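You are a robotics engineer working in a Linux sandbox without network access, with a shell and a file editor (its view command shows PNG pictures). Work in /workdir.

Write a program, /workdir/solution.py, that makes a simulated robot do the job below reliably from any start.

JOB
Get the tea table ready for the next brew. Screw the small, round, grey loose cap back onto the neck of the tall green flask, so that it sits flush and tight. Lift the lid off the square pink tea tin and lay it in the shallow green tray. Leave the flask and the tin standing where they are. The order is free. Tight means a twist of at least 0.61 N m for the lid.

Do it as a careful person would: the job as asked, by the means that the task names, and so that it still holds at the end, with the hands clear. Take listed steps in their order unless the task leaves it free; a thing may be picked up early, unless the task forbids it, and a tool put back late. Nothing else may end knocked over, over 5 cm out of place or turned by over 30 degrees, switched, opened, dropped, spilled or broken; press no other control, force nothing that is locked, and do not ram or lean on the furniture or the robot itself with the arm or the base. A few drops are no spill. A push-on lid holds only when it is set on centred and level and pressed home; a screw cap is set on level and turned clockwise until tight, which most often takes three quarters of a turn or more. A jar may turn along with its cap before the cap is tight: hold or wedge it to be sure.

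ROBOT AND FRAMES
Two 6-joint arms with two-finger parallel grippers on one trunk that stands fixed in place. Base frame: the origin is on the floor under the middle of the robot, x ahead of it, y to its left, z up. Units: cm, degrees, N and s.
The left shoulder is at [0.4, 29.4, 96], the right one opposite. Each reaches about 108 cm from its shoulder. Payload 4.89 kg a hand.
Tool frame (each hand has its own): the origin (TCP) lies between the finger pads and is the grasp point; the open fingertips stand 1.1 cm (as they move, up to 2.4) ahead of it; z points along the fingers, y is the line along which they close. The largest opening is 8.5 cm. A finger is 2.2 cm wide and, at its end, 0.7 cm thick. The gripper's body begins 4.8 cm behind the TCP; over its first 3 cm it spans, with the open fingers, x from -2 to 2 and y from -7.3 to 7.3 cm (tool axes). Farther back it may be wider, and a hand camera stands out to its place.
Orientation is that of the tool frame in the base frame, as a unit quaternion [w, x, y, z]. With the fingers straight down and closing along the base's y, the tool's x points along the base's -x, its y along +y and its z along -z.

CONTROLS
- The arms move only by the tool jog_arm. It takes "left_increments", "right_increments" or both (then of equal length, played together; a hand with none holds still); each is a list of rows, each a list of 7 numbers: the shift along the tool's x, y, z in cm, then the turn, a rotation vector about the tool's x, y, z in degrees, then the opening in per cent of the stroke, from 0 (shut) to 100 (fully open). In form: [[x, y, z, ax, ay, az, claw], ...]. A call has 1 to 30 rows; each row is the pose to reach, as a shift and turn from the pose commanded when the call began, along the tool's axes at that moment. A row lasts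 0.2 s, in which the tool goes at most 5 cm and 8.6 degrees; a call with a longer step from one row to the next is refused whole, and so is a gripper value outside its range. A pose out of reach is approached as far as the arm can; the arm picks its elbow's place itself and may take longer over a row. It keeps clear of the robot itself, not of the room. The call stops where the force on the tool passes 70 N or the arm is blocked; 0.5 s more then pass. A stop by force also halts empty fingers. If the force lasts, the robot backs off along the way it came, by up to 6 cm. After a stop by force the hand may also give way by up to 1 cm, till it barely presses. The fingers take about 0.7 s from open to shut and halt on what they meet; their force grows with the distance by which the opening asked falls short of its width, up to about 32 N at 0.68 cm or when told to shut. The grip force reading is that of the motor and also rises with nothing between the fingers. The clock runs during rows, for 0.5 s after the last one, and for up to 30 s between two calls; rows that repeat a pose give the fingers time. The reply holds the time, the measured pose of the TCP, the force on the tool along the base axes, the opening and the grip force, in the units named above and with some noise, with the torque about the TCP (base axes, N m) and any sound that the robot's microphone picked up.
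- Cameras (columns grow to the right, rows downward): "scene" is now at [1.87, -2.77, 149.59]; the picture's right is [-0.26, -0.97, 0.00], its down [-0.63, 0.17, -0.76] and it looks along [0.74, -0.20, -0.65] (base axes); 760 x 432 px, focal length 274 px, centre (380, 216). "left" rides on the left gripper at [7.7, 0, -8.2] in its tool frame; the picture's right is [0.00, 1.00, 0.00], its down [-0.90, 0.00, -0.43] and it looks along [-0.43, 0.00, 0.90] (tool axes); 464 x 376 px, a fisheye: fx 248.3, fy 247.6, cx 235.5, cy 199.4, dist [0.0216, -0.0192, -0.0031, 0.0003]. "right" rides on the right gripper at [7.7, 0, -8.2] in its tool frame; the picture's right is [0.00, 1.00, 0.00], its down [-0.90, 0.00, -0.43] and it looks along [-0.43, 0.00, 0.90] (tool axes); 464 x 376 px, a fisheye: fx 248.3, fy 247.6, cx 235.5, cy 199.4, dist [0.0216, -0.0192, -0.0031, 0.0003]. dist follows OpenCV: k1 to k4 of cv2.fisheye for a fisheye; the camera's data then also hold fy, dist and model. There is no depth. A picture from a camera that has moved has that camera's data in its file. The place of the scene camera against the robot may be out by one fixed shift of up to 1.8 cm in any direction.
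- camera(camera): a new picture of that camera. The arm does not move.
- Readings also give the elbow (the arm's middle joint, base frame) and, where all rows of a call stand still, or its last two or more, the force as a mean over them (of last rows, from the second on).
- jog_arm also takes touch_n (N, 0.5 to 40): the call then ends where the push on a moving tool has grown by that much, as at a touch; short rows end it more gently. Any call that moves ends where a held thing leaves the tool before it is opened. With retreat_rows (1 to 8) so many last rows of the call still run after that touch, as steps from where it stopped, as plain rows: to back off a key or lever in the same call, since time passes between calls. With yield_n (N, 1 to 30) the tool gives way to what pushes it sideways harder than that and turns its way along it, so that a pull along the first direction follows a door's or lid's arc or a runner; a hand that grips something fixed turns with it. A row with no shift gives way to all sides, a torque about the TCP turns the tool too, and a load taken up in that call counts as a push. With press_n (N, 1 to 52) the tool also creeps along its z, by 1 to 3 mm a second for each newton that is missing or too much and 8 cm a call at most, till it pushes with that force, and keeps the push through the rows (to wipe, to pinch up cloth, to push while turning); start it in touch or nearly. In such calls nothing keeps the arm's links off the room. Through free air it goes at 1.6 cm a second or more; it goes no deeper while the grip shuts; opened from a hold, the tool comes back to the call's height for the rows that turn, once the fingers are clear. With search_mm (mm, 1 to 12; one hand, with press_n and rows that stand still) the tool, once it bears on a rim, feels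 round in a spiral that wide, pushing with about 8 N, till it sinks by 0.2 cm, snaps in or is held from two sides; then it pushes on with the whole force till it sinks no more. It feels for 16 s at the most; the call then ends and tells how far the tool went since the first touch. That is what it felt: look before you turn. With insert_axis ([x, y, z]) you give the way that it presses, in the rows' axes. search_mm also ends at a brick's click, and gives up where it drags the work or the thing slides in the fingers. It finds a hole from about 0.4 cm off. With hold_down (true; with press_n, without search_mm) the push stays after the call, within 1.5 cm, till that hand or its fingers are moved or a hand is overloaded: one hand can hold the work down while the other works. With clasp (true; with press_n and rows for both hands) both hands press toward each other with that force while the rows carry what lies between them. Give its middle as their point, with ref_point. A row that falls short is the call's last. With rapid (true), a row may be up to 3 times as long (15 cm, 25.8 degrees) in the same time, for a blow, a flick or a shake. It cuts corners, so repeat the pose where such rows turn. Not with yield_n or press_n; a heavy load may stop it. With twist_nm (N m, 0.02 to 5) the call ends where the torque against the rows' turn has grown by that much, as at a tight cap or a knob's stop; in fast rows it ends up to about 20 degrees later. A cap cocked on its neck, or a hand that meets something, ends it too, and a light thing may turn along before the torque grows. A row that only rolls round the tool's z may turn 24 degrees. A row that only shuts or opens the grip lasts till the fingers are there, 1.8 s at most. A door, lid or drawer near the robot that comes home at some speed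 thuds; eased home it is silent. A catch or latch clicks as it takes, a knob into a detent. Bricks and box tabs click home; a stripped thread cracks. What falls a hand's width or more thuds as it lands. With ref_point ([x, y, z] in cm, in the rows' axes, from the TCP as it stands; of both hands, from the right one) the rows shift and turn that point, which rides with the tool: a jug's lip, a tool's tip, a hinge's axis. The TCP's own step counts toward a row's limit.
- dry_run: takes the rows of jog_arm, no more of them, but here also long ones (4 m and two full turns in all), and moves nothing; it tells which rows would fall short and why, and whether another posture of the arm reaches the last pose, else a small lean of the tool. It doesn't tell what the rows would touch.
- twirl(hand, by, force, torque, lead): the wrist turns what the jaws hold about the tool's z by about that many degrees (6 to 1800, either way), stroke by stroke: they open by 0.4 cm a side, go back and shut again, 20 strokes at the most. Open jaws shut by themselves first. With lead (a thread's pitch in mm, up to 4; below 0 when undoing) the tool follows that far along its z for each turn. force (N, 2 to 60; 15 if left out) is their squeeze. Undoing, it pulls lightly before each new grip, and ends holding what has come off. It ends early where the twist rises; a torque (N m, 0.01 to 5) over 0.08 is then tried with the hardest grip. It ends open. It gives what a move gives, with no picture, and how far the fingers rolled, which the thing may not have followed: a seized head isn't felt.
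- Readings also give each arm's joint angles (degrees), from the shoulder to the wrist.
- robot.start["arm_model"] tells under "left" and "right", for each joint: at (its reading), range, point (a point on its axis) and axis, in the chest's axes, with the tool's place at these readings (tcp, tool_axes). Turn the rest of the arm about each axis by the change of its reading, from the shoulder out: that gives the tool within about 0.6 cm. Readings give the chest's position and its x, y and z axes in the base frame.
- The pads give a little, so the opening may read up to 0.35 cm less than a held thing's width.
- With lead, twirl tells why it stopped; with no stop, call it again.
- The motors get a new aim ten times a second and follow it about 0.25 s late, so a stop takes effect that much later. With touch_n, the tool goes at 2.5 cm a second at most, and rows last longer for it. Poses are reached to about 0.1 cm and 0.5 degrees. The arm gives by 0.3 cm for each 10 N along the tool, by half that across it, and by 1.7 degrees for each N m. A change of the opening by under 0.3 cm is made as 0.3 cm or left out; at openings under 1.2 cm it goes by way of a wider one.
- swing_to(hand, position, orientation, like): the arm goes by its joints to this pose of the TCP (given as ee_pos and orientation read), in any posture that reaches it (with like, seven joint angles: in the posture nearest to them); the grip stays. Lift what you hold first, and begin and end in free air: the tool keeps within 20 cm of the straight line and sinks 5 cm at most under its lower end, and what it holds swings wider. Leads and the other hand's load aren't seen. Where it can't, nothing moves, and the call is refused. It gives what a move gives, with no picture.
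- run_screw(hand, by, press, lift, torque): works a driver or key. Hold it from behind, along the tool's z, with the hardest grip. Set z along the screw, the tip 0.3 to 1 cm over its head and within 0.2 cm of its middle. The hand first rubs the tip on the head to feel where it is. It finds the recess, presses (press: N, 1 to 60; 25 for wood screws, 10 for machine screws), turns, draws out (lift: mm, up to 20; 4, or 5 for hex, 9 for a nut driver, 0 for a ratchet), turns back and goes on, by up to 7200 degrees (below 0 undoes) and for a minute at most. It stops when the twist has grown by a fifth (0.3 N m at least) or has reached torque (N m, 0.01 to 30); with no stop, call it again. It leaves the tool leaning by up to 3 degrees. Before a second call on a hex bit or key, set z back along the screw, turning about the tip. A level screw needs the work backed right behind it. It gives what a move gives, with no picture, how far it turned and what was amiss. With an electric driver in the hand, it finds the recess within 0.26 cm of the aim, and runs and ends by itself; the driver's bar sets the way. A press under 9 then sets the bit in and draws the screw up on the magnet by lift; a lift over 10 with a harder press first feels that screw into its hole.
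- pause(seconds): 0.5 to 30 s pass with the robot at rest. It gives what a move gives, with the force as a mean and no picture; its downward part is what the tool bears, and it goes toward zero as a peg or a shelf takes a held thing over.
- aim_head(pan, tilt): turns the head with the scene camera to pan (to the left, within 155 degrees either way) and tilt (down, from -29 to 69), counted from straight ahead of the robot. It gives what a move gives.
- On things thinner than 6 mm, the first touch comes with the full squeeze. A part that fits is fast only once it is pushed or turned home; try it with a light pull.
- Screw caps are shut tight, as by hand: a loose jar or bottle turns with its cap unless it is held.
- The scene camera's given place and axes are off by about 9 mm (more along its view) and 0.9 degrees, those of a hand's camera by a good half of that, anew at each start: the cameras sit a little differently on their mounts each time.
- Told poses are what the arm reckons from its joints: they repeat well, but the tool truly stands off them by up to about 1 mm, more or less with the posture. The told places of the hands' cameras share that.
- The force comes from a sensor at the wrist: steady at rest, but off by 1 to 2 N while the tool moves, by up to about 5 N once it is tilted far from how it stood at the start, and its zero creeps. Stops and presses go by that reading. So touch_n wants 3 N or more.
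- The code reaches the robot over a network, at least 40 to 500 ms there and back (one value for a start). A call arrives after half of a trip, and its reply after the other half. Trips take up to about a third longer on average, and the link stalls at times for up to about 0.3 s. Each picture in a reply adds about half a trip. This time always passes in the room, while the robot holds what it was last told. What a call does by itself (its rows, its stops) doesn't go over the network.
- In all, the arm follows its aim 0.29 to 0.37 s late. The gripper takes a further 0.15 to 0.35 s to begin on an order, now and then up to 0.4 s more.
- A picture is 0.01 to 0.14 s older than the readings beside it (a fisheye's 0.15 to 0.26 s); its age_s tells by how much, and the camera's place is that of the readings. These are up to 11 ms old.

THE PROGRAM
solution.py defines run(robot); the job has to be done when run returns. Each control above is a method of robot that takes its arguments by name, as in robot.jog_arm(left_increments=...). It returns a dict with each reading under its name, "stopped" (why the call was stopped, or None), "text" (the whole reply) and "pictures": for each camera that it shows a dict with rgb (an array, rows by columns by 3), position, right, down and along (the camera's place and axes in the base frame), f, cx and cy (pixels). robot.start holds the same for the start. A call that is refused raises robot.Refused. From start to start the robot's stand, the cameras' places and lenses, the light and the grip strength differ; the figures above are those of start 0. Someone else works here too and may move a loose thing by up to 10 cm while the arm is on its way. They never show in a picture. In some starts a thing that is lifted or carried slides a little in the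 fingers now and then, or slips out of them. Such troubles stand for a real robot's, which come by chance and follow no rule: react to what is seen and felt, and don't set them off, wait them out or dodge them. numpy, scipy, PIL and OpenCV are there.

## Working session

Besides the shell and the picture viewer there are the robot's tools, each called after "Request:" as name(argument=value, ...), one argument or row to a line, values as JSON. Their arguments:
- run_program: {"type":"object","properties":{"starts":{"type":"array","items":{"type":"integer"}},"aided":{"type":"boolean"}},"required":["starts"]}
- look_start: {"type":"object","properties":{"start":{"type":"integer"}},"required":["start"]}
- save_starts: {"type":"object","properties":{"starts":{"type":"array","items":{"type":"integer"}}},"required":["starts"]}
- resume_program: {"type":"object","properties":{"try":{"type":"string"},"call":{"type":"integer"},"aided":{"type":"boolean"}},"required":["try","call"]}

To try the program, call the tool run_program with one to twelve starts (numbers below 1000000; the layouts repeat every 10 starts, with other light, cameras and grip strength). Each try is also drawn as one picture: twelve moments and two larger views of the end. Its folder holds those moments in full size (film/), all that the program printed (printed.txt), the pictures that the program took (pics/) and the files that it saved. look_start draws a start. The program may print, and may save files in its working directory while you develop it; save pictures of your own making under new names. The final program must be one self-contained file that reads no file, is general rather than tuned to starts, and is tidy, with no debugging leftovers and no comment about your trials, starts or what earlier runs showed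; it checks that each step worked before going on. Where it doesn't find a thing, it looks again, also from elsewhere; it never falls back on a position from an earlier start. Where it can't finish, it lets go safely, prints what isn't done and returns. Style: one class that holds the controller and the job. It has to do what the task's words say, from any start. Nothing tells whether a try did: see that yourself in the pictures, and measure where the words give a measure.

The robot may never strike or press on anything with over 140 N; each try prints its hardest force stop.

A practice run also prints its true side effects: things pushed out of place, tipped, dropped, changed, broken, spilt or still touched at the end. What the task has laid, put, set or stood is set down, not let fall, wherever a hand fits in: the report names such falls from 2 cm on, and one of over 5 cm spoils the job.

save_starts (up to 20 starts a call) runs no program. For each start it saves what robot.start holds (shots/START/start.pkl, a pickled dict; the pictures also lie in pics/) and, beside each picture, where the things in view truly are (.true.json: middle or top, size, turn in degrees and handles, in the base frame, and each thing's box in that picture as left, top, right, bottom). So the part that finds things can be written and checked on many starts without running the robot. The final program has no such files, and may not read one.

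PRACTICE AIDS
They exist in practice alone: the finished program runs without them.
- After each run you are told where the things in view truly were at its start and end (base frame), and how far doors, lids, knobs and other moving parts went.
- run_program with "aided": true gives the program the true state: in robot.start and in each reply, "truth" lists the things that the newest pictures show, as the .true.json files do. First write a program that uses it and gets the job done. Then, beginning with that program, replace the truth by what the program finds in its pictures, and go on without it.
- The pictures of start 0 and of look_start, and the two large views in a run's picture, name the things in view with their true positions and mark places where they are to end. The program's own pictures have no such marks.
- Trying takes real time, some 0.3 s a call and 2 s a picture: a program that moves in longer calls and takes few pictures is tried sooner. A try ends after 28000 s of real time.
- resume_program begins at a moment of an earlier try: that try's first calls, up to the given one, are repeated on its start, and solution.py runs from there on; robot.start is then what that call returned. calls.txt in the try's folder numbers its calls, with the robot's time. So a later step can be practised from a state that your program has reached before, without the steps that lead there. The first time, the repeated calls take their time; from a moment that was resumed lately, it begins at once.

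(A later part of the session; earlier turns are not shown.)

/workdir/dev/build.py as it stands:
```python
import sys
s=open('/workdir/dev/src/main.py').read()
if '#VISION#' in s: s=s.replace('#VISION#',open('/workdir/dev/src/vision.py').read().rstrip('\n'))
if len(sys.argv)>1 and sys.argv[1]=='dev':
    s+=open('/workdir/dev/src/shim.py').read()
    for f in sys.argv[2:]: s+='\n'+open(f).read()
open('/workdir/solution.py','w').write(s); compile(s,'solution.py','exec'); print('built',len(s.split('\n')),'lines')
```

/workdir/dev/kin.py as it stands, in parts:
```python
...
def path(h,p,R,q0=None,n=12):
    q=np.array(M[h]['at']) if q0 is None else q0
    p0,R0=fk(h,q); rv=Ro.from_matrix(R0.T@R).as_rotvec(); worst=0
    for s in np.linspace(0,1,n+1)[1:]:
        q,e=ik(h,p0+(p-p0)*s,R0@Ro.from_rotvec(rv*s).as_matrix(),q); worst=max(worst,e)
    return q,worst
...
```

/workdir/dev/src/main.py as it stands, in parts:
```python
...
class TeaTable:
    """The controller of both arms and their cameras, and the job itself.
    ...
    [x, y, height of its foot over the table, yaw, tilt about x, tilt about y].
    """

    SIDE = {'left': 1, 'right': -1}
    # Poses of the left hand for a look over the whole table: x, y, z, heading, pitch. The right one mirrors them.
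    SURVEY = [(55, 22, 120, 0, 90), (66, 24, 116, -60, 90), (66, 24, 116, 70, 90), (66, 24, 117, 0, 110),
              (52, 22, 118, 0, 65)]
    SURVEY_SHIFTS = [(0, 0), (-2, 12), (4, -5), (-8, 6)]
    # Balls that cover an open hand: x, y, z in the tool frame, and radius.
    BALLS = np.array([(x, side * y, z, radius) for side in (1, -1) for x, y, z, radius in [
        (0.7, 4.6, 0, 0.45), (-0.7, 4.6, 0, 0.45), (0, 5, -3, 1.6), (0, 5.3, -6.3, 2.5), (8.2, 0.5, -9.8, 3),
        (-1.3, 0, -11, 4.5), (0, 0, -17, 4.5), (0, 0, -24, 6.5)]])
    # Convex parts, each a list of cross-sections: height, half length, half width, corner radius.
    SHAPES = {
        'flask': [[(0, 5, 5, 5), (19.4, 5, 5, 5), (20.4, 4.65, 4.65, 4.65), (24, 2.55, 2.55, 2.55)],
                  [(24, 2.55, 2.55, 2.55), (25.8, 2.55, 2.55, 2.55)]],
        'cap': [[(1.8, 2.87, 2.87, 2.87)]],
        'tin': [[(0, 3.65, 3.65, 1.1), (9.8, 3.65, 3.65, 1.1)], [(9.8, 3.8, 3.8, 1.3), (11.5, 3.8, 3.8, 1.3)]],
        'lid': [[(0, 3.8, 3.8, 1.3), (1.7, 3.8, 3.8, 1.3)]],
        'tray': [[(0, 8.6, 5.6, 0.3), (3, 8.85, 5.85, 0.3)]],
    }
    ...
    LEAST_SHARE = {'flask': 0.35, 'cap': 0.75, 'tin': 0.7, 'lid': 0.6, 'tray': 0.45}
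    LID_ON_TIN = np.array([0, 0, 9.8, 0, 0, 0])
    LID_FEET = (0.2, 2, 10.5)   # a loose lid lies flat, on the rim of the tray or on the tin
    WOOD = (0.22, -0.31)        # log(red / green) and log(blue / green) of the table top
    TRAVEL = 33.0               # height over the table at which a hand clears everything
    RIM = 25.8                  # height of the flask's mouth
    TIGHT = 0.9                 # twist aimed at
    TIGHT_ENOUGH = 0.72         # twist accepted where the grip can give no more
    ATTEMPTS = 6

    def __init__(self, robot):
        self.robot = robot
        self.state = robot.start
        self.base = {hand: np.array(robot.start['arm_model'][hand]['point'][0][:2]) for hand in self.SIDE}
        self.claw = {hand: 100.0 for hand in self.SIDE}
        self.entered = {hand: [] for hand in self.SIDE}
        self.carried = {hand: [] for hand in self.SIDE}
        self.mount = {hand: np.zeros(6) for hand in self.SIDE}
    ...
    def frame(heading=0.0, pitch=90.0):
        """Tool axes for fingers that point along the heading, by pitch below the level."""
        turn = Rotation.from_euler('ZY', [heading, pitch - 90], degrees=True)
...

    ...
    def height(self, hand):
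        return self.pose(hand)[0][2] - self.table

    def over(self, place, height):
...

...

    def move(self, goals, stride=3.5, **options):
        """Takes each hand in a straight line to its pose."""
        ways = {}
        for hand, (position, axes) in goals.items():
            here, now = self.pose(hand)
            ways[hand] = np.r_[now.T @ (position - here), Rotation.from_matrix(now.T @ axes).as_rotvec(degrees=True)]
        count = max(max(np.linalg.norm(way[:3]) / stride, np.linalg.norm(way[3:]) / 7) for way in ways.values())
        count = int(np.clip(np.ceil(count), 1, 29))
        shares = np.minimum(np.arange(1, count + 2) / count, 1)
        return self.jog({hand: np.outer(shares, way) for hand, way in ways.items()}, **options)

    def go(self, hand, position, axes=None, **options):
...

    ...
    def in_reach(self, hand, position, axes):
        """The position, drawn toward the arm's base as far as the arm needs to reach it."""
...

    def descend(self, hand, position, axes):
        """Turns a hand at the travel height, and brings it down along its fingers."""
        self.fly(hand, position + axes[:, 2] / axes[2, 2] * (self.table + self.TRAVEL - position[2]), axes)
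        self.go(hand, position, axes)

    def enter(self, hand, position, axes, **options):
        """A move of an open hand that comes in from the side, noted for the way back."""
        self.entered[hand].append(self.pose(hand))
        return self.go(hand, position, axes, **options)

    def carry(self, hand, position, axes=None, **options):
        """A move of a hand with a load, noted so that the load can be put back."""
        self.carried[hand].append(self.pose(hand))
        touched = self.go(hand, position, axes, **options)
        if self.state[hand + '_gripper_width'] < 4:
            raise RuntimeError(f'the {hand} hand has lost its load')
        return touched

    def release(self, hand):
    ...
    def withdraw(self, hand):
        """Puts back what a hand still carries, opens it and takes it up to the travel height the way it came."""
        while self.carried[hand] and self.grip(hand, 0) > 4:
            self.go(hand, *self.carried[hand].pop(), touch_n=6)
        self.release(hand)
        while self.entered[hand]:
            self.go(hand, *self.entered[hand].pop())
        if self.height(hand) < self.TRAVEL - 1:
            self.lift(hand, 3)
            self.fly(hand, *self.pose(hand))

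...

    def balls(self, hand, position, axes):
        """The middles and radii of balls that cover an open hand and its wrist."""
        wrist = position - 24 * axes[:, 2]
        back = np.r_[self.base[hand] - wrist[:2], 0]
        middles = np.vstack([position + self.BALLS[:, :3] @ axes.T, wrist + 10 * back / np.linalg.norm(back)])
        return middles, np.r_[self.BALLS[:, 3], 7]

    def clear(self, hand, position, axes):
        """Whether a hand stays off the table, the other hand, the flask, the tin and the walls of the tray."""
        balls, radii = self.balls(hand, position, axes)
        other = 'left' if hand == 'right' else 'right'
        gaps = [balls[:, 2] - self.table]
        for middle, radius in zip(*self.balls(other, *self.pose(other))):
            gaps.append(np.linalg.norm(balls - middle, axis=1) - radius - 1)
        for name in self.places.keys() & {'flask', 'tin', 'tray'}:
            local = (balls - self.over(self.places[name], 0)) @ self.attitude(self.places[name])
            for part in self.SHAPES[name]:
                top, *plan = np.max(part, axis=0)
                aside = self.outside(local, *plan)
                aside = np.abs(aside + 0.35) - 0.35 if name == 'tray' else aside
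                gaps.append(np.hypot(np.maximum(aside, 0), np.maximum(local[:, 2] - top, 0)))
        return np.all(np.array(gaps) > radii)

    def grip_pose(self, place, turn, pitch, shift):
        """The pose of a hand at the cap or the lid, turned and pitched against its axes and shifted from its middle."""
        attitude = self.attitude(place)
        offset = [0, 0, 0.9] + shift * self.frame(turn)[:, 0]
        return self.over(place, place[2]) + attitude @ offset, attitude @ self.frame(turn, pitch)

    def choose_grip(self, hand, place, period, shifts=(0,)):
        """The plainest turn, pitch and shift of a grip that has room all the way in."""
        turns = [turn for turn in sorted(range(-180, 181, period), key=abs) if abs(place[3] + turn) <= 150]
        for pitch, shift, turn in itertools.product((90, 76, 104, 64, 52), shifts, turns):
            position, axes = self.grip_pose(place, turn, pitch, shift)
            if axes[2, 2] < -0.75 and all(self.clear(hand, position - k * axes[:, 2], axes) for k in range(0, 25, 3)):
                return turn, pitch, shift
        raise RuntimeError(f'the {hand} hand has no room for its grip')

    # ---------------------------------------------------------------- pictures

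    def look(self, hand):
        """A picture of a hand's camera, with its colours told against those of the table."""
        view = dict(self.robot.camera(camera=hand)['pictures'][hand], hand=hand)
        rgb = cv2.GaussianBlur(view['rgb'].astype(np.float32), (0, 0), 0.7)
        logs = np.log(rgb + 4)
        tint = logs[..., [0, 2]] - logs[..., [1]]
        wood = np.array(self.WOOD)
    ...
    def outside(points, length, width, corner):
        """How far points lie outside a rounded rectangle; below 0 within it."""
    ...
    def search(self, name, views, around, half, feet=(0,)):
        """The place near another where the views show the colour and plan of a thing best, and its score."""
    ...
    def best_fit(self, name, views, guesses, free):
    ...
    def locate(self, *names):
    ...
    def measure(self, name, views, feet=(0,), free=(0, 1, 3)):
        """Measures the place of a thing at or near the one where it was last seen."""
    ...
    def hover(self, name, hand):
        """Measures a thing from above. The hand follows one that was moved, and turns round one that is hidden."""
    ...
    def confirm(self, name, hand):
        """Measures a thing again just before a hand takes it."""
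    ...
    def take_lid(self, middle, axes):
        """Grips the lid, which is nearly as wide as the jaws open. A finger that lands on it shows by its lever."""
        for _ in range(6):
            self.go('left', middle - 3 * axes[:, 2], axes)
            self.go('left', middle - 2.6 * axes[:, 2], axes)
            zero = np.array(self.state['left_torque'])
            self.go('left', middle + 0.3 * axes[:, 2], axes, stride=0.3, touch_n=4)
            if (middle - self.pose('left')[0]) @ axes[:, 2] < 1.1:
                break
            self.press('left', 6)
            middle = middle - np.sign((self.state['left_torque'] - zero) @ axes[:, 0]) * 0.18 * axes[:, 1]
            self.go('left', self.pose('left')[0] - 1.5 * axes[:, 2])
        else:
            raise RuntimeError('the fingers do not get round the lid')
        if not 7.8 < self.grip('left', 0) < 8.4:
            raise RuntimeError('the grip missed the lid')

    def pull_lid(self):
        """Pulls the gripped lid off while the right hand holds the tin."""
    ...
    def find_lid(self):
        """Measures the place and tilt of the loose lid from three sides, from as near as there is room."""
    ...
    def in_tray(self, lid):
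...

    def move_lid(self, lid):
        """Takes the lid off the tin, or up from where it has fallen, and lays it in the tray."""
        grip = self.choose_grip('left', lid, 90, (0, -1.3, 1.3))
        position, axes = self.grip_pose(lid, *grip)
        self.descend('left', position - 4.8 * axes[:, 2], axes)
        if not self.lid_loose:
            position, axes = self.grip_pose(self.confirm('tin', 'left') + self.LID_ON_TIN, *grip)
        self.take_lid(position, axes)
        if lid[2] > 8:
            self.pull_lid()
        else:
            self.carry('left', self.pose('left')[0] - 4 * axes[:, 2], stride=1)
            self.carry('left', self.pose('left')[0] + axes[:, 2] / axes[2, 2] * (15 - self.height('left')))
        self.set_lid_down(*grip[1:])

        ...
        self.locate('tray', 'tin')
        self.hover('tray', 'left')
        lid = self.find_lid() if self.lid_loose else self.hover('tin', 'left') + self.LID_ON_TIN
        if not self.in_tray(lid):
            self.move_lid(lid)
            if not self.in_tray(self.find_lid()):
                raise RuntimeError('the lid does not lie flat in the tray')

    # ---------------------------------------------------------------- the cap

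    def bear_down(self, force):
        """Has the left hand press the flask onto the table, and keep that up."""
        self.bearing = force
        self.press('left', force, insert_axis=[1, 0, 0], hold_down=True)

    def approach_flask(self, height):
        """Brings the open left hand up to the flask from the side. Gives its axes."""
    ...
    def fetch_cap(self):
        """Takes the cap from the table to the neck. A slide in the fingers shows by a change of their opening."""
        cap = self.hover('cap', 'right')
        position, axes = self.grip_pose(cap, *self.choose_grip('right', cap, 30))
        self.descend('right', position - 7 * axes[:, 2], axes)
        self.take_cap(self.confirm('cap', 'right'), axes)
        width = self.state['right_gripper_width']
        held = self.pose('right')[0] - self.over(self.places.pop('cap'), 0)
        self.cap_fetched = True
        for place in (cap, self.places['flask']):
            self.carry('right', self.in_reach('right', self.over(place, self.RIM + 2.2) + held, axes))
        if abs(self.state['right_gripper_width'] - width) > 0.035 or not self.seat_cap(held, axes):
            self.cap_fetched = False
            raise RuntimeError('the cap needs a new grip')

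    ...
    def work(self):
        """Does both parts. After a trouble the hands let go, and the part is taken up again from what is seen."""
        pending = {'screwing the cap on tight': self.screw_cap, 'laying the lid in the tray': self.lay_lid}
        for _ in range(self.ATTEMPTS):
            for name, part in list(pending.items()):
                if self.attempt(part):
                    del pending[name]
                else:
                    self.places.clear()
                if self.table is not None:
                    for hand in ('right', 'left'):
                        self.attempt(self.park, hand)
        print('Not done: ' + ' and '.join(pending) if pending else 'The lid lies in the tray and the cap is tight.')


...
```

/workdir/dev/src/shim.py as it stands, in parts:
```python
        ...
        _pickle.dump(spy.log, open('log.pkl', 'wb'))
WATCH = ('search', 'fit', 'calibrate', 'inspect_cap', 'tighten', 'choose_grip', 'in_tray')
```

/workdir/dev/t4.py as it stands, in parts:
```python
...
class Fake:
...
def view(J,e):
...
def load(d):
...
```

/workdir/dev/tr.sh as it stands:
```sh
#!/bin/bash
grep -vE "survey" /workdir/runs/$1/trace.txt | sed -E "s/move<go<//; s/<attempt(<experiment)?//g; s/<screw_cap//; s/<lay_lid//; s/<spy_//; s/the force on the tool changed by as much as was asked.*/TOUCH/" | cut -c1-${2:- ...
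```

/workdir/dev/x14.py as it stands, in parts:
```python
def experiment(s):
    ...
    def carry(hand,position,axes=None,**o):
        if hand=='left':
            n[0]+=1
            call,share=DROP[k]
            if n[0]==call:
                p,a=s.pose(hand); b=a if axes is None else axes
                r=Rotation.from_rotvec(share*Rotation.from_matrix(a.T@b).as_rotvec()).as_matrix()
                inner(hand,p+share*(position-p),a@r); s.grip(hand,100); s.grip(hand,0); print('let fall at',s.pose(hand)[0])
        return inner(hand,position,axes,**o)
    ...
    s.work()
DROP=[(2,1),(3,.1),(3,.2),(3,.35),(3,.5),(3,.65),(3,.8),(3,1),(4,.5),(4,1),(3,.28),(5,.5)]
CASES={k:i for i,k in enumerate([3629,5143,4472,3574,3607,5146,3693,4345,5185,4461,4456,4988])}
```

Request:
run_program(
  starts=[0],
  aided=true,
)

```text
start 0: the program ran to its end; ended at 88 s after 54 calls; force stops 0; side effects: none; picture: runs/035_start0/film.png
truly, at the start (base frame, cm): tea flask middle [75.0, -15.0, 92.9], turned 0.0 degrees; tea tin middle [77.0, 5.0, 85.6], turned 0.0 degrees
truly, at the end (base frame, cm): tea flask middle [75.0, -15.0, 92.9], turned 0.0 degrees; tea tin middle [77.1, 5.2, 85.6], turned 0.0 degrees; lid middle [64.5, 0.9, 80.9], turned 0.0 degrees; kit tray middle [73.0, 22.0, 81.5], turned 0.0 degrees; first aid drawer middle [72.0, -14.5, 66.8], slid to 0.0 (shut 0.0, open 31.2); mug middle [100.0, -3.0, 84.7], turned 20.0 degrees; lid middle [80.0, -30.0, 80.9], turned 0.0 degrees; mug middle [103.0, 10.0, 84.7], turned -20.0 degrees; mug middle [101.0, 23.0, 84.7], turned -60.0 degrees
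truly, parts that move: kettle lid turns from 0 (shut) to 82 (open) degrees: -0 at the start, -0 to -0 on the way, -0 at the end; kettle switch turns from 0 (shut) to 14 (open) degrees: 0 at the start, 0 to 0 on the way, 0 at the end; first aid drawer slides from 0 (shut) to 312 (open) mm: 0 at the start, 0 to 0 on the way, 0 at the end; tea drawer slides from 0 (shut) to 312 (open) mm: 0 at the start, 0 to 0 on the way, 0 at the end
{'stopped': None, 'text': 'left hand would fall short: row 1, 2 (row 1: joint 3 at its end (1 is at the shoulder); short by 27.1 cm and 0.0 degrees; another posture of the arm reaches the last pose)', 'left hand would fall short': 'row 1, 2 (row 1: joint 3 at its end (1 is at the shoulder); short by 27.1 cm and 0.0 degrees; another posture of the arm reaches the last pose)', 'truth': [{'name': 'tea flask', 'centre': [75.0, -15.0, 92.9], 'size': [10.0, 10.0, 25.8], 'yaw': 0.0, 'tilt': 0, 'foot_top_z': [80.0, 105.8]}, {'name': 'tea tin', 'centre': [77.1, 5.2, 85.6], 'size': [7.4, 7.4, 11.3], 'yaw': 0.0, 'tilt': 0, 'foot_top_z': [80.0, 91.3]}, {'name': 'lid', 'centre': [64.0, 1.2, 80.9], 'size': [8.2, 8.2, 1.8], 'yaw': 0.0, 'tilt': 0, 'foot_top_z': [80.0, 81.8]}, {'name': 'kit tray', 'centre': [73.0, 22.0, 81.5], 'size': [17.0, 11.0, 3.0], 'yaw': 0.0, 'tilt': 0, 'foot_top_z': [80.0, 83.0]}]}
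{'stopped': None, 'text': 'every row is in reach', 'every row is in reach': '', 'truth': [{'name': 'tea flask', 'centre': [75.0, -15.0, 92.9], 'size': [10.0, 10.0, 25.8], 'yaw': 0.0, 'tilt': 0, 'foot_top_z': [80.0, 105.8]}, {'name': 'tea tin', 'centre': [77.1, 5.2, 85.6], 'size': [7.4, 7.4, 11.3], 'yaw': 0.0, 'tilt': 0, 'foot_top_z': [80.0, 91.3]}, {'name': 'lid', 'centre': [64.0, 1.2, 80.9], 'size': [8.2, 8.2, 1.8], 'yaw': 0.0, 'tilt': 0, 'foot_top_z': [80.0, 81.8]}, {'name': 'kit tray', 'centre': [73.0, 22.0, 81.5], 'size': [17.0, 11.0, 3.0], 'yaw': 0.0, 'tilt': 0, 'foot_top_z': [80.0, 83.0]}]}
```

```bash
cd /workdir && dev/tr.sh 035_start0 200 | tail -17
```

```text
42 tNone set_down<move_lid<experiment dry_run 
43 tNone set_down<move_lid<experiment dry_run 
44 t72.8 grip<set_down<move_lid<experiment   L [64.11, 1.21, 113.04] F[-0.6, 0.3, -0.6] T[-0.03, -0.09, -0.01] w0.0 g19.2 j23.6
45 t75.3 set_down<move_lid<experiment   L [64.0, 1.24, 87.07] F[0.3, -0.2, 0.0] T[0.05, 0.05, 0.0] w0.0 g19.3 j23.6
46 t77.6 set_down<move_lid<experiment  {'touch_n': 3} L [64.11, 1.17, 84.15] F[0.3, -0.6, -0.1] T[0.08, -0.01, 0.0] w0.0 g21.6 j23.6 | stopped in row 9 (left hand): TOUCH
47 t79.1 press<set_down<move_lid<experiment  {'press_n': 4} L [64.1, 1.17, 84.14] F[-0.8, 0.0, 3.7] T[0.1, 0.03, 0.02] w0.0 g21.9 j23.6
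48 t82.0 set_down<move_lid<experiment  {'press_n': 4} L [64.06, 6.15, 84.14] F[-1.2, -2.6, 5.0] T[0.02, 0.04, -0.01] w0.0 g21.8 j19.7
49 tNone look<set_down<move_lid<experiment camera {'camera': 'left'}
      TRUE ('tea tin', (7.4, 7.4, 11.3)) (77.1, 5.2, 85.6, 0.0, 0)
      TRUE ('lid', (8.2, 8.2, 1.8)) (64.1, 4.4, 80.9, -1.0, 0)
50 t83.6 press<set_down<move_lid<experiment  {'press_n': 8} L [64.05, 6.15, 84.13] F[-0.5, -0.9, 7.4] T[0.02, 0.03, -0.02] w0.0 g22.4 j19.7
51 t86.7 set_down<move_lid<experiment  {'press_n': 8} L [64.13, 1.2, 84.12] F[0.1, 3.6, 6.4] T[-0.06, 0.11, -0.01] w0.0 g22.6 j23.6
52 tNone look<set_down<move_lid<experiment camera {'camera': 'left'}
      TRUE ('lid', (8.2, 8.2, 1.8)) (64.5, 1.0, 80.9, 0.0, 0)
53 t88.0 lift<set_down<move_lid<experiment   L [64.1, 1.2, 88.92] F[0.2, -0.2, -0.6] T[0.04, 0.02, -0.02] w0.0 g18.8 j23.6
54 tNone look<set_down<move_lid<experiment camera {'camera': 'left'}
      TRUE ('lid', (8.2, 8.2, 1.8)) (64.5, 0.9, 80.9, 0.0, 0)
```

```bash
cd /workdir && for k in 2 3 4 5 6 7 10; do echo -n "$k: "; grep -E "search \['tin', 55" runs/034_start$k/trace.txt | sed -E 's/.*\[\[([^,]*), ([^,]*), [^,]*, ([^,]*),.*\], ([0-9.]+)\]/(\1 \2 \3 \4)/' | head -8 | tr '\n' ' '; echo; done; cd dev; cat > t21.py <<'E'
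from t5 import *
ims=[]
for d in sys.argv[1:]:
    J,log,V,vs=load(d)
    T=[t for t in log[-1]['truth'] if t['name']=='tea tin'] or [t for e in log for t in e['truth'] if t['name']=='tea tin'][-1:]
    t=np.r_[T[0]['centre'][:2],0,T[0]['yaw'],0,0]
    W=[v for e,v in zip(log,V) if 'find_lid' in e['stack']][:3]
    g,sc=J.search('tin',W,t,14); f=J.best_fit('tin',W,(g,t+[.5,-.5,0,5,0,0]),(0,1,3))
    print(d,t[:4],g[:4],round(sc,2),f[0][:4],round(f[1],2))
    ims.append(cv2.resize(W[1]['rgb'][...,::-1],None,fx=.55,fy=.55))
cv2.imwrite('/workdir/m.png',np.vstack([np.hstack(ims[:4]),np.hstack(ims[4:8])]))
E
cd ..; python dev/build.py >/dev/null; cd dev; python t21.py 034_start{2,3,4,5,6,7,10,8}
```

```text
2: (76.5 10.5 0.0 0.67) (77.0 9.5 0.0 0.53) (74.5 22.5 0.0 0.4) (72.0 0.5 0.0 0.38) (75.5 18.5 20.0 0.48) (73.5 3.0 50.0 0.35) (73.5 21.5 0.0 0.44) (71.0 1.0 60.0 0.41) 
3: (77.0 5.0 0.0 0.55) (76.5 5.0 0.0 0.63) (69.5 24.5 0.0 0.48) (71.5 -3.5 70.0 0.43) (70.5 21.0 0.0 0.48) (69.5 13.5 0.0 0.43) (68.5 22.5 0.0 0.46) (67.0 10.5 0.0 0.44) 
4: (72.0 10.0 0.0 0.7) (71.5 9.5 0.0 0.64) (57.0 22.0 0.0 0.42) (55.5 7.5 30.0 0.41) (69.5 23.0 0.0 0.46) (70.0 14.5 0.0 0.31) (67.5 25.5 0.0 0.5) (66.0 1.0 50.0 0.42) 
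5: (77.0 10.0 0.0 0.63) (77.0 9.5 0.0 0.59) (64.0 22.0 0.0 0.42) (75.5 10.0 80.0 0.47) 
6: (76.5 5.0 0.0 0.58) (77.0 5.0 0.0 0.62) (76.5 17.5 0.0 0.25) (71.5 -3.5 70.0 0.43) (77.5 12.5 0.0 0.43) (74.0 -1.0 40.0 0.29) (75.5 16.0 0.0 0.43) (71.5 -3.0 70.0 0.4) 
7: (72.0 10.5 0.0 0.73) (72.0 10.0 0.0 0.66) (66.5 21.5 0.0 0.44) (64.5 10.0 0.0 0.33) (67.5 18.0 0.0 0.5) (65.5 12.0 0.0 0.36) (64.5 20.5 40.0 0.46) (64.0 10.5 20.0 0.47) 
10: (76.5 5.5 0.0 0.6) (77.0 5.0 0.0 0.64) (70.0 25.5 0.0 0.47) (70.0 12.0 0.0 0.42) (71.0 22.5 0.0 0.5) (71.5 15.0 0.0 0.43) (68.5 24.5 0.0 0.48) (68.5 13.5 0.0 0.42) 
034_start2 [ 77.00  10.00   0.00   0.00] [ 77.00  17.50   0.00   0.00] 0.28 [76.85 10.33  0.00 -0.56] 0.6
034_start3 [ 77.00   5.20   0.00   0.00] [ 71.50  19.20   0.00  20.00] 0.12 [ 77.12   5.06   0.00   3.65] 0.45
034_start4 [ 72.00  10.00   0.00   0.00] [ 72.00   9.50   0.00   0.00] 0.23 [ 71.96   9.90   0.00   2.72] 0.38
034_start5 [ 77.00  10.00   0.00   0.00] [ 65.00  18.50   0.00  50.00] 0.2 [ 77.10   9.77   0.00   0.23] 0.48
034_start6 [ 77.00   5.00   0.00   0.00] [ 80.00  13.00   0.00   0.00] 0.18 [ 76.82   5.05   0.00   0.54] 0.64
034_start7 [ 72.00  10.20   0.00   0.00] [ 68.00  18.70   0.00  50.00] 0.29 [71.89 10.38  0.00 -1.49] 0.57
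034_start10 [ 77.00   5.10   0.00   0.00] [ 74.50  11.60   0.00   0.00] 0.13 [ 77.10   5.04   0.00   5.28] 0.38
034_start8 [ 77.00   9.90   0.00   0.00] [ 73.00  23.40   0.00   0.00] 0.12 [ 76.80   9.54   0.00   4.44] 0.39
```

View /workdir/m.png

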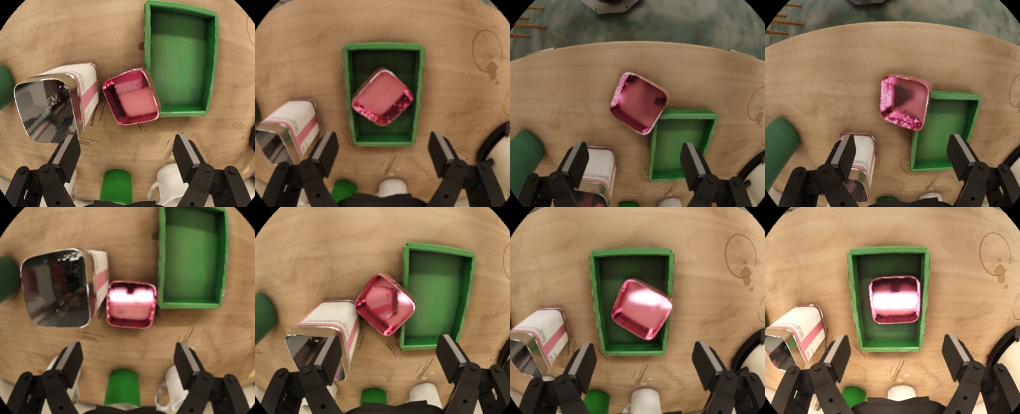

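```bash
cd /workdir/dev && cat > t22.py <<'E'
from t4 import *
import glob,os
from multiprocessing import Pool
def one(d):
    log=pickle.load(open(f'/workdir/runs/{d}/log.pkl','rb')); out=[]; J=None; last=None; i=0
    while i<len(log):
        e=log[i]
        for t in e.get('truth') or []:
            if t['name']=='tea tin': last=t
        if 'find_lid' in e['stack'] and i+2<len(log) and all('find_lid' in x['stack'] for x in log[i:i+3]):
            if J is None: J=load(d)[0]
            T={(t['name'],t.get('size',[0])[0]):t for x in log[i:i+3] for t in x.get('truth') or []}
            key=(d,tuple(T.get(('lid',8.2),{}).get('centre',())),tuple(T.get(('tea tin',7.4),last)['centre']))
            if key not in [o['key'] for o in out]:
                out.append(dict(key=key,run=d,n=e['n'],table=J.table,mount=dict(J.mount),es=[dict(pic=x['pic'],cam=x['cam']) for x in log[i:i+3]],tin=T.get(('tea tin',7.4),last),lid=T.get(('lid',8.2)),tray=T.get(('kit tray',17.0))))
            i+=3
        else: i+=1
    return out
if __name__=='__main__':
    ds=[os.path.basename(p) for r in sys.argv[2:] for p in sorted(glob.glob(f'/workdir/runs/{r}_*')) if os.path.exists(p+'/log.pkl')]
    with Pool(2) as p: D=sum(p.map(one,ds),[])
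    pickle.dump(D,open(sys.argv[1],'wb')); print(len(D))
E
python t22.py finds.pkl 020 021 022 030 034 && cat > t23.py <<'E'
from t5 import *
D=pickle.load(open('finds.pkl','rb')); J=solution.TeaTable(Fake()); rng=np.random.default_rng(0)
inner=J.likeness
def like(name,view):
    if name!='open': return inner(name,view)
    red,blue=view['red'],view['blue']
    l=np.clip(np.minimum.reduce([(blue-0.04)/0.12,(red+0.5)/0.1,(0.3-red)/0.1]),0,1).astype(np.float32)
    l[250:]=np.nan
    return l
J.likeness=like; J.SYMMETRY=dict(J.SYMMETRY,open=90)
R=[]
for d in D:
    J.table=d['table']; J.mount=d['mount']; W=[view(J,e) for e in d['es']]
    t=np.r_[d['tin']['centre'][:2],0,d['tin']['yaw'],0,0]
    J.SHAPES=dict(J.SHAPES,open=[[(10.5,3.65,3.65,1.1)]])
    g,sc=J.search('open',W,t+np.r_[rng.uniform(-3,3,2),0,0,0,0],11)
    e=np.linalg.norm(g[:2]-t[:2]); R.append((e,sc))
    if e>1.2: print(d['run'],d['n'],t[:4],g[:4],round(sc,2),d['tin'].get('tilt'),d['lid'] and d['lid']['centre'])
R=np.array(R); print(len(R),np.percentile(R[R[:,0]<1.2],[0,10,50,100],axis=0))
E
python t23.py
```

```text
41
022_start0 50 [77.00  5.20  0.00 -1.00] [ 69.82   9.82   0.00  70.00] 0.48 0 [73.0, 14.8, 83.0]
022_start0 92 [77.00  5.20  0.00 -1.00] [ 72.75  11.80   0.00  30.00] 0.26 0 [73.3, 21.7, 81.3]
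022_start1 50 [ 72.00   9.90   0.00   0.00] [ 73.38   9.88   0.00  80.00] 0.49 0 [67.7, 23.4, 83.2]
022_start1 92 [ 72.00   9.90   0.00   0.00] [ 68.14  14.78   0.00  80.00] 0.27 0 [68.1, 26.3, 81.3]
022_start11 50 [ 72.00   9.90   0.00   0.00] [ 65.76  14.51   0.00  60.00] 0.52 0 [67.9, 20.5, 83.3]
022_start11 92 [ 72.00   9.90   0.00   0.00] [ 67.90  16.92   0.00  30.00] 0.25 0 [68.3, 26.9, 81.3]
022_start2 50 [ 77.00  10.00   0.00   0.00] [ 70.14  14.20   0.00  70.00] 0.38 0 [79.7, 21.3, 82.8]
022_start5 50 [ 77.00  10.00   0.00   0.00] [ 69.88  14.05   0.00  80.00] 0.31 0 [63.0, 26.8, 83.1]
022_start5 92 [ 77.00  10.00   0.00   0.00] [ 73.18  14.75   0.00  60.00] 0.25 0 [73.4, 26.8, 81.3]
022_start6 50 [ 77.00   5.10   0.00   0.00] [ 70.30   9.14   0.00  70.00] 0.4 0 [75.9, 13.2, 82.5]
022_start6 63 [ 70.10   0.30   0.00   0.00] [70.27 -0.95  0.00 80.00] 0.38 0 [75.9, 13.2, 82.5]
022_start6 92 [ 70.10   0.30   0.00   0.00] [ 68.62   8.68   0.00  80.00] 0.29 0 [72.8, 22.1, 81.3]
022_start7 50 [ 72.10  10.10   0.00   0.00] [ 73.29  10.90   0.00  80.00] 0.33 0 [55.0, 15.2, 80.9]
022_start7 92 [ 72.10  10.10   0.00   0.00] [ 67.58  16.99   0.00  30.00] 0.27 0 [68.0, 27.2, 81.3]
022_start8 50 [ 77.00   9.90   0.00   0.00] [ 71.61  12.80   0.00  10.00] 0.36 0 [76.7, 9.9, 92.2]
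022_start8 102 [77.10  9.90  0.00 -1.00] [ 72.73  16.23   0.00  30.00] 0.28 0 [72.9, 26.8, 81.3]
022_start9 50 [ 77.00   5.10   0.00   0.00] [ 70.31  10.43   0.00  60.00] 0.36 0 [79.0, 21.6, 83.0]
022_start9 92 [ 77.00   5.10   0.00   0.00] [ 72.65  10.96   0.00  40.00] 0.27 0 [73.5, 22.1, 81.3]
030_start23 133 [ 77.00   5.10   0.00   0.00] [ 72.42  10.44   0.00  40.00] 0.3 0 [73.2, 22.2, 81.3]
030_start24 134 [ 72.00   9.80   0.00   0.00] [ 67.60  16.45   0.00  30.00] 0.27 0 [67.8, 26.8, 81.3]
030_start25 133 [ 77.00  10.00   0.00   0.00] [ 72.93  16.43   0.00  30.00] 0.26 0 [73.0, 26.8, 81.3]
030_start26 133 [ 77.00   5.20   0.00   0.00] [ 73.07  11.73   0.00  30.00] 0.27 0 [73.0, 22.1, 81.3]
030_start27 133 [ 72.00   9.90   0.00   0.00] [ 67.85  16.24   0.00  30.00] 0.27 0 [68.0, 26.9, 81.3]
030_start28 111 [ 77.00  10.00   0.00   0.00] [ 72.86  16.24   0.00  30.00] 0.28 0 [73.0, 26.7, 81.3]
034_start0 62 [ 75.10   1.20   0.00  47.00] [ 73.60   2.70   0.00  20.00] 0.21 0 [76.4, 0.1, 91.5]
034_start1 68 [ 70.70  12.20   0.00  14.00] [ 67.46  14.05   0.00  50.00] 0.41 90 [67.0, 20.6, 83.2]
034_start1 123 [ 71.00  11.20   0.00  14.00] [ 68.02  16.60   0.00  30.00] 0.38 90 [68.2, 27.2, 81.3]
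034_start10 68 [ 77.00   5.10   0.00   0.00] [ 71.70  11.88   0.00  50.00] 0.26 0 [73.0, 23.3, 82.7]
034_start11 71 [ 72.00   9.90   0.00   0.00] [ 66.88  16.21   0.00  40.00] 0.24 0 [67.1, 26.9, 81.3]
034_start3 68 [ 77.00   5.20   0.00   0.00] [ 73.54  11.68   0.00  20.00] 0.27 0 [72.5, 22.0, 82.4]
034_start3 161 [ 77.00   5.20   0.00   0.00] [ 71.79   9.73   0.00  50.00] 0.28 0 [72.6, 20.8, 82.4]
034_start4 68 [ 72.00  10.00   0.00   0.00] [ 67.20  10.65   0.00  70.00] 0.26 0 [57.3, 18.8, 82.4]
034_start4 112 [ 72.00  10.00   0.00   0.00] [ 68.69  14.13   0.00  60.00] 0.26 0 [71.6, 24.5, 82.8]
034_start5 68 [ 77.00  10.00   0.00   0.00] [ 78.27  10.56   0.00  10.00] 0.29 0 [65.5, 19.3, 82.7]
034_start5 94 [ 77.00  10.00   0.00   0.00] [ 73.14  16.23   0.00  30.00] 0.28 0 [73.1, 26.6, 81.3]
034_start7 68 [ 72.00  10.20   0.00   0.00] [ 67.72  11.67   0.00  70.00] 0.23 0 [68.3, 18.6, 82.7]
034_start8 70 [ 77.00   9.90   0.00   0.00] [ 72.19  17.16   0.00  30.00] 0.29 0 [72.4, 28.0, 81.3]
034_start9 70 [ 77.00   5.10   0.00   0.00] [ 72.55  11.08   0.00  40.00] 0.26 0 [73.6, 21.7, 81.3]
41 [[ 0.32  0.19]
 [ 0.34  0.27]
 [ 0.45  0.56]
 [ 0.78  0.57]]
```

```bash
cd /workdir && cp dev/src/main.py dev/src/main_v35.py && python - <<'E'
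p='dev/src/main.py'; s=open(p).read()
def rep(a,b,new):
    global s
    i=s.index(a); j=s.index(b,i); s=s[:i]+new+s[j:]
def sub(a,b):
    global s
    assert s.count(a)==1,(a,s.count(a)); s=s.replace(a,b)
rep("    # Balls that cover an open hand","    # Convex parts",'''    # Balls that cover a hand, in the tool frame: x, y with the fingers shut, y with them open, z, radius.
    BALLS = np.array([(x, side * shut, side * wide, z, radius) for side in (1, -1) for x, shut, wide, z, radius in [
        (0.7, 0.35, 4.6, 0, 0.45), (-0.7, 0.35, 4.6, 0, 0.45), (0, 1.2, 5, -3, 1.6), (0, 3.5, 5.3, -6.3, 2.5),
        (8.2, 0.5, 0.5, -9.8, 3), (-1.3, 0, 0, -11, 4.5), (0, 0, 0, -17, 4.5), (0, 0, 0, -24, 6.5)]])
''')
sub("    ATTEMPTS = 6\n","    STROKE = 8.5                # largest opening of a hand\n    ATTEMPTS = 6\n")
rep("    def move(self, goals","        count = max(max(",'''    def way(self, hand, position, axes):
        """The shift and turn that take a hand to a pose, in its own axes."""
        here, now = self.pose(hand)
        return np.r_[now.T @ (position - here), Rotation.from_matrix(now.T @ axes).as_rotvec(degrees=True)]

    def move(self, goals, stride=3.5, **options):
        """Takes each hand in a straight line to its pose."""
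        ways = {hand: self.way(hand, *goal) for hand, goal in goals.items()}
''')
rep("    def descend(self","    def enter(self",'''    def above(self, hand, position, axes):
        """The point at the travel height from which a hand comes down to a pose along its fingers."""
        back = (self.table + self.TRAVEL - position[2]) / axes[2, 2]
        return self.in_reach(hand, position + back * axes[:, 2], axes)

    def descend(self, hand, position, axes):
        self.go(hand, self.above(hand, position, axes), axes)
        self.go(hand, position, axes)

''')
sub('''        if self.state[hand + '_gripper_width'] < 4:
            raise RuntimeError(f'the {hand} hand has lost its load')
        return touched
''','''        if not self.holds(hand):
            raise RuntimeError(f'the {hand} hand has lost its load')
        return touched

    def holds(self, hand):
        return self.state[hand + '_gripper_width'] > max(self.claw[hand] / 100 * self.STROKE + 0.5, 4)
''')
sub('''        while self.carried[hand] and self.grip(hand, 0) > 4:
''','''        if self.carried[hand]:
            self.state = self.robot.pause(seconds=1)
        while self.carried[hand] and self.holds(hand):
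''')
rep("    def balls(self, hand","    # ---------------------------------------------------------------- pictures",'''    def balls(self, hand, position, axes):
        """The middles and radii of balls that cover a hand and its wrist."""
        x, shut, wide, z, radii = self.BALLS.T
        y = shut + (wide - shut) * self.state[hand + '_gripper_width'] / self.STROKE
        wrist = position - 24 * axes[:, 2]
        back = np.r_[self.base[hand] - wrist[:2], 0]
        middles = np.vstack([position + np.c_[x, y, z] @ axes.T, wrist + 10 * back / np.linalg.norm(back)])
        return middles, np.r_[radii, 7]

    def gaps(self, points):
        """How far points lie from each part of the flask and the tin, and from the walls of the tray."""
        gaps = []
        for name in self.places.keys() & {'flask', 'tin', 'tray'}:
            local = (points - self.over(self.places[name], 0)) @ self.attitude(self.places[name])
            for part in self.SHAPES[name]:
                top, *plan = np.max(part, axis=0)
                aside = self.outside(local, *plan)
                aside = np.abs(aside + 0.35) - 0.35 if name == 'tray' else aside
                gaps.append(np.hypot(np.maximum(aside, 0), np.maximum(local[:, 2] - top, 0)))
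        return np.array(gaps)

    def clear(self, hand, position, axes):
        """Whether a hand stays off the table, the things on it and the other hand."""
        balls, radii = self.balls(hand, position, axes)
        other = 'left' if hand == 'right' else 'right'
        apart = [np.linalg.norm(balls - middle, axis=1) - radius - 1
                 for middle, radius in zip(*self.balls(other, *self.pose(other)))]
        return np.all(np.array([balls[:, 2] - self.table, *self.gaps(balls), *apart]) > radii)

    def grips(self, place, period, pitches=(90,), lead=0.0):
        """Poses of a hand at the cap or the lid, the plainest first, with the middle of the thing lead ahead."""
        turns = [turn for turn in sorted(range(-180, 181, period), key=abs) if abs(place[3] + turn) <= 150]
        attitude = self.attitude(place)
        for pitch, turn in itertools.product(pitches, turns):
            axes = attitude @ self.frame(turn, pitch)
            yield self.over(place, place[2]) + 0.9 * attitude[:, 2] - lead * axes[:, 2], axes

    def choose(self, hand, poses, onward=0.0):
        """The first pose that a hand can come down to and move onward from, or None."""
        for position, axes in poses:
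            stops = [self.above(hand, position, axes), position, position + onward]
            path = np.vstack([np.linspace(*leg, 12) for leg in zip(stops, stops[1:])])
            if axes[2, 2] < -0.75 and all(self.clear(hand, point, axes) for point in path):
                rows = [[*map(float, self.way(hand, stop, axes)), self.claw[hand]] for stop in stops]
                if 'fall short' not in self.robot.dry_run(**{hand + '_increments': rows})['text']:
                    return position, axes
        return None

''')
sub("        if not 7.8 < self.grip('left', 0) < 8.4:","        if not 7.8 < self.grip('left', 85) < 8.4:")
rep("    def move_lid(self, lid):","    # ---------------------------------------------------------------- the cap",'''    def move_lid(self, lid, position, axes):
        """Takes the lid off the tin, or up from where it has fallen, and lays it in the tray."""
        self.descend('left', position - 4.8 * axes[:, 2], axes)
        if not self.lid_loose:
            position = position + np.r_[(self.confirm('tin', 'left') - lid)[:2], 0]
        self.take_lid(position, axes)
        if lid[2] > 8:
            self.pull_lid()
        else:
            self.carry('left', self.over(position, 15), stride=2)
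        self.places.pop('lid', None)
        tray = self.places['tray']
        axes = self.frame(tray[3] - 90)
        self.carry('left', self.over(tray, 15) - 7 * axes[:, 0], axes)
        tray = self.measure('tray', [self.look('left')])
        self.carry('left', self.over(tray, 6), self.frame(tray[3] - 90))
        if not self.carry('left', self.over(tray, 0.6), stride=0.3, touch_n=4) or self.height('left') > 3.5:
            raise RuntimeError('the lid does not reach the floor of the tray')
        self.release('left')
        self.places['lid'] = tray
        self.withdraw('left')

    def way_out(self, lid):
        """The shift over the table that gives the lid the most room, within reach and off the table's near edge."""
        def worth(shift):
            path = np.linspace(self.over(lid, 0), self.over(lid, 0) + shift, 7)
            gaps, hand = self.gaps(path), path[-1] + [0, 0, self.TRAVEL - 5]
            free = np.all(gaps > np.minimum(gaps[:, :1], 4.6) - 0.3)
            safe = shift[0] >= 0 or path[-1, 0] > self.places['tray'][0] - 6
            beyond = np.linalg.norm(self.in_reach('left', hand, self.frame()) - hand)
            return free and safe, min(gaps[:, -1].min(), 8) - beyond - 0.02 * np.linalg.norm(shift)
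        shifts = [length * self.frame(heading, 0)[:, 2] for length in (3, 6, 9) for heading in range(0, 360, 15)]
        return max(shifts, key=worth)

    def slide_lid(self, lid):
        """Slides a fallen lid that leans or is hemmed in under the shut fingers, so that it comes to lie flat and free."""
        shift, normal = self.way_out(lid), self.attitude(lid)[:, 2]
        uphill = 4 * (normal[2] * np.array([0, 0, 1]) - normal[2] ** 2 * normal) / normal[2]
        spot = np.r_[(self.over(lid, lid[2]) + 0.8 * normal + uphill - [0, 0, self.table]), 0, 0, 0]
        self.grip('left', 0)
        pose = self.choose('left', self.grips(spot, 30, (90, 76, 64), lead=2.4), shift)
        if pose is None:
            raise RuntimeError('the hand has no room at the lid')
        position, axes = pose
        self.descend('left', position - 3 * axes[:, 2], axes)
        if not self.go('left', position + 4 * axes[:, 2], axes, stride=0.4, touch_n=3):
            raise RuntimeError('the fingers do not meet the lid')
        self.go('left', self.pose('left')[0] + 1.2 * shift, stride=0.5, press_n=5, insert_axis=(-axes[2]).tolist())
        self.go('left', self.above('left', *self.pose('left')))
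        self.release('left')
        self.places['lid'] = lid + np.r_[shift, 0, 0, 0]
        self.hover('tray', 'left')

    def lay_lid(self):
        self.locate('tray', 'tin')
        self.hover('tray', 'left')
        lid = self.find_lid() if self.lid_loose else self.hover('tin', 'left') + self.LID_ON_TIN
        for _ in range(6):
            if self.in_tray(lid):
                return
            flat, on_tin = lid[2] < 1.3, lid[2] > 8
            grip = (flat or on_tin) and self.choose('left', self.grips(lid * [1, 1, 0, 1, 0, 0] if flat else lid, 90))
            if grip:
                self.move_lid(lid, *grip)
            elif on_tin:
                raise RuntimeError('the hand has no room at the lid')
            else:
                self.slide_lid(lid)
            lid = self.find_lid()
        raise RuntimeError('the lid does not come to lie flat in the tray')

''')
sub('''        position, axes = self.grip_pose(cap, *self.choose_grip('right', cap, 30))
        self.descend(''','''        grip = self.choose('right', self.grips(cap, 30, (90, 76, 104, 64, 52)))
        if grip is None:
            raise RuntimeError('the hand has no room at the cap')
        position, axes = grip
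        self.descend(''')
sub("                    self.places.clear()\n","                    self.places = {'tin': self.places['tin']} if self.lid_loose else {}\n")
sub('''        uphill = 4 * (normal[2] * np.array([0, 0, 1]) - normal[2] ** 2 * normal) / normal[2]
        spot = np.r_[(self.over(lid, lid[2]) + 0.8 * normal + uphill - [0, 0, self.table]), 0, 0, 0]
''','''        uphill = np.array([0, 0, 1]) - normal[2] * normal
        spot = np.r_[lid[:3] + 0.8 * normal + 4 * uphill, 0, 0, 0]
''')
open(p,'w').write(s)
p='dev/src/shim.py'; s=open(p).read()
s=s.replace("'choose_grip', 'in_tray')","'way_out', 'in_tray')"); open(p,'w').write(s)
p='dev/x14.py'; s=open(p).read()
s=s.replace("s.grip(hand,100); s.grip(hand,0)","s.grip(hand,100); s.grip(hand,85)").replace("(5,.5)]","(4,.2)]").replace("(4,.5),(4,1)","(4,.5),(3,.42)"); open(p,'w').write(s)
E
python dev/build.py dev dev/x14.py; awk 'length>120' dev/src/main.py
```

```text
built 895 lines
        """Slides a fallen lid that leans or is hemmed in under the shut fingers, so that it comes to lie flat and free."""
```

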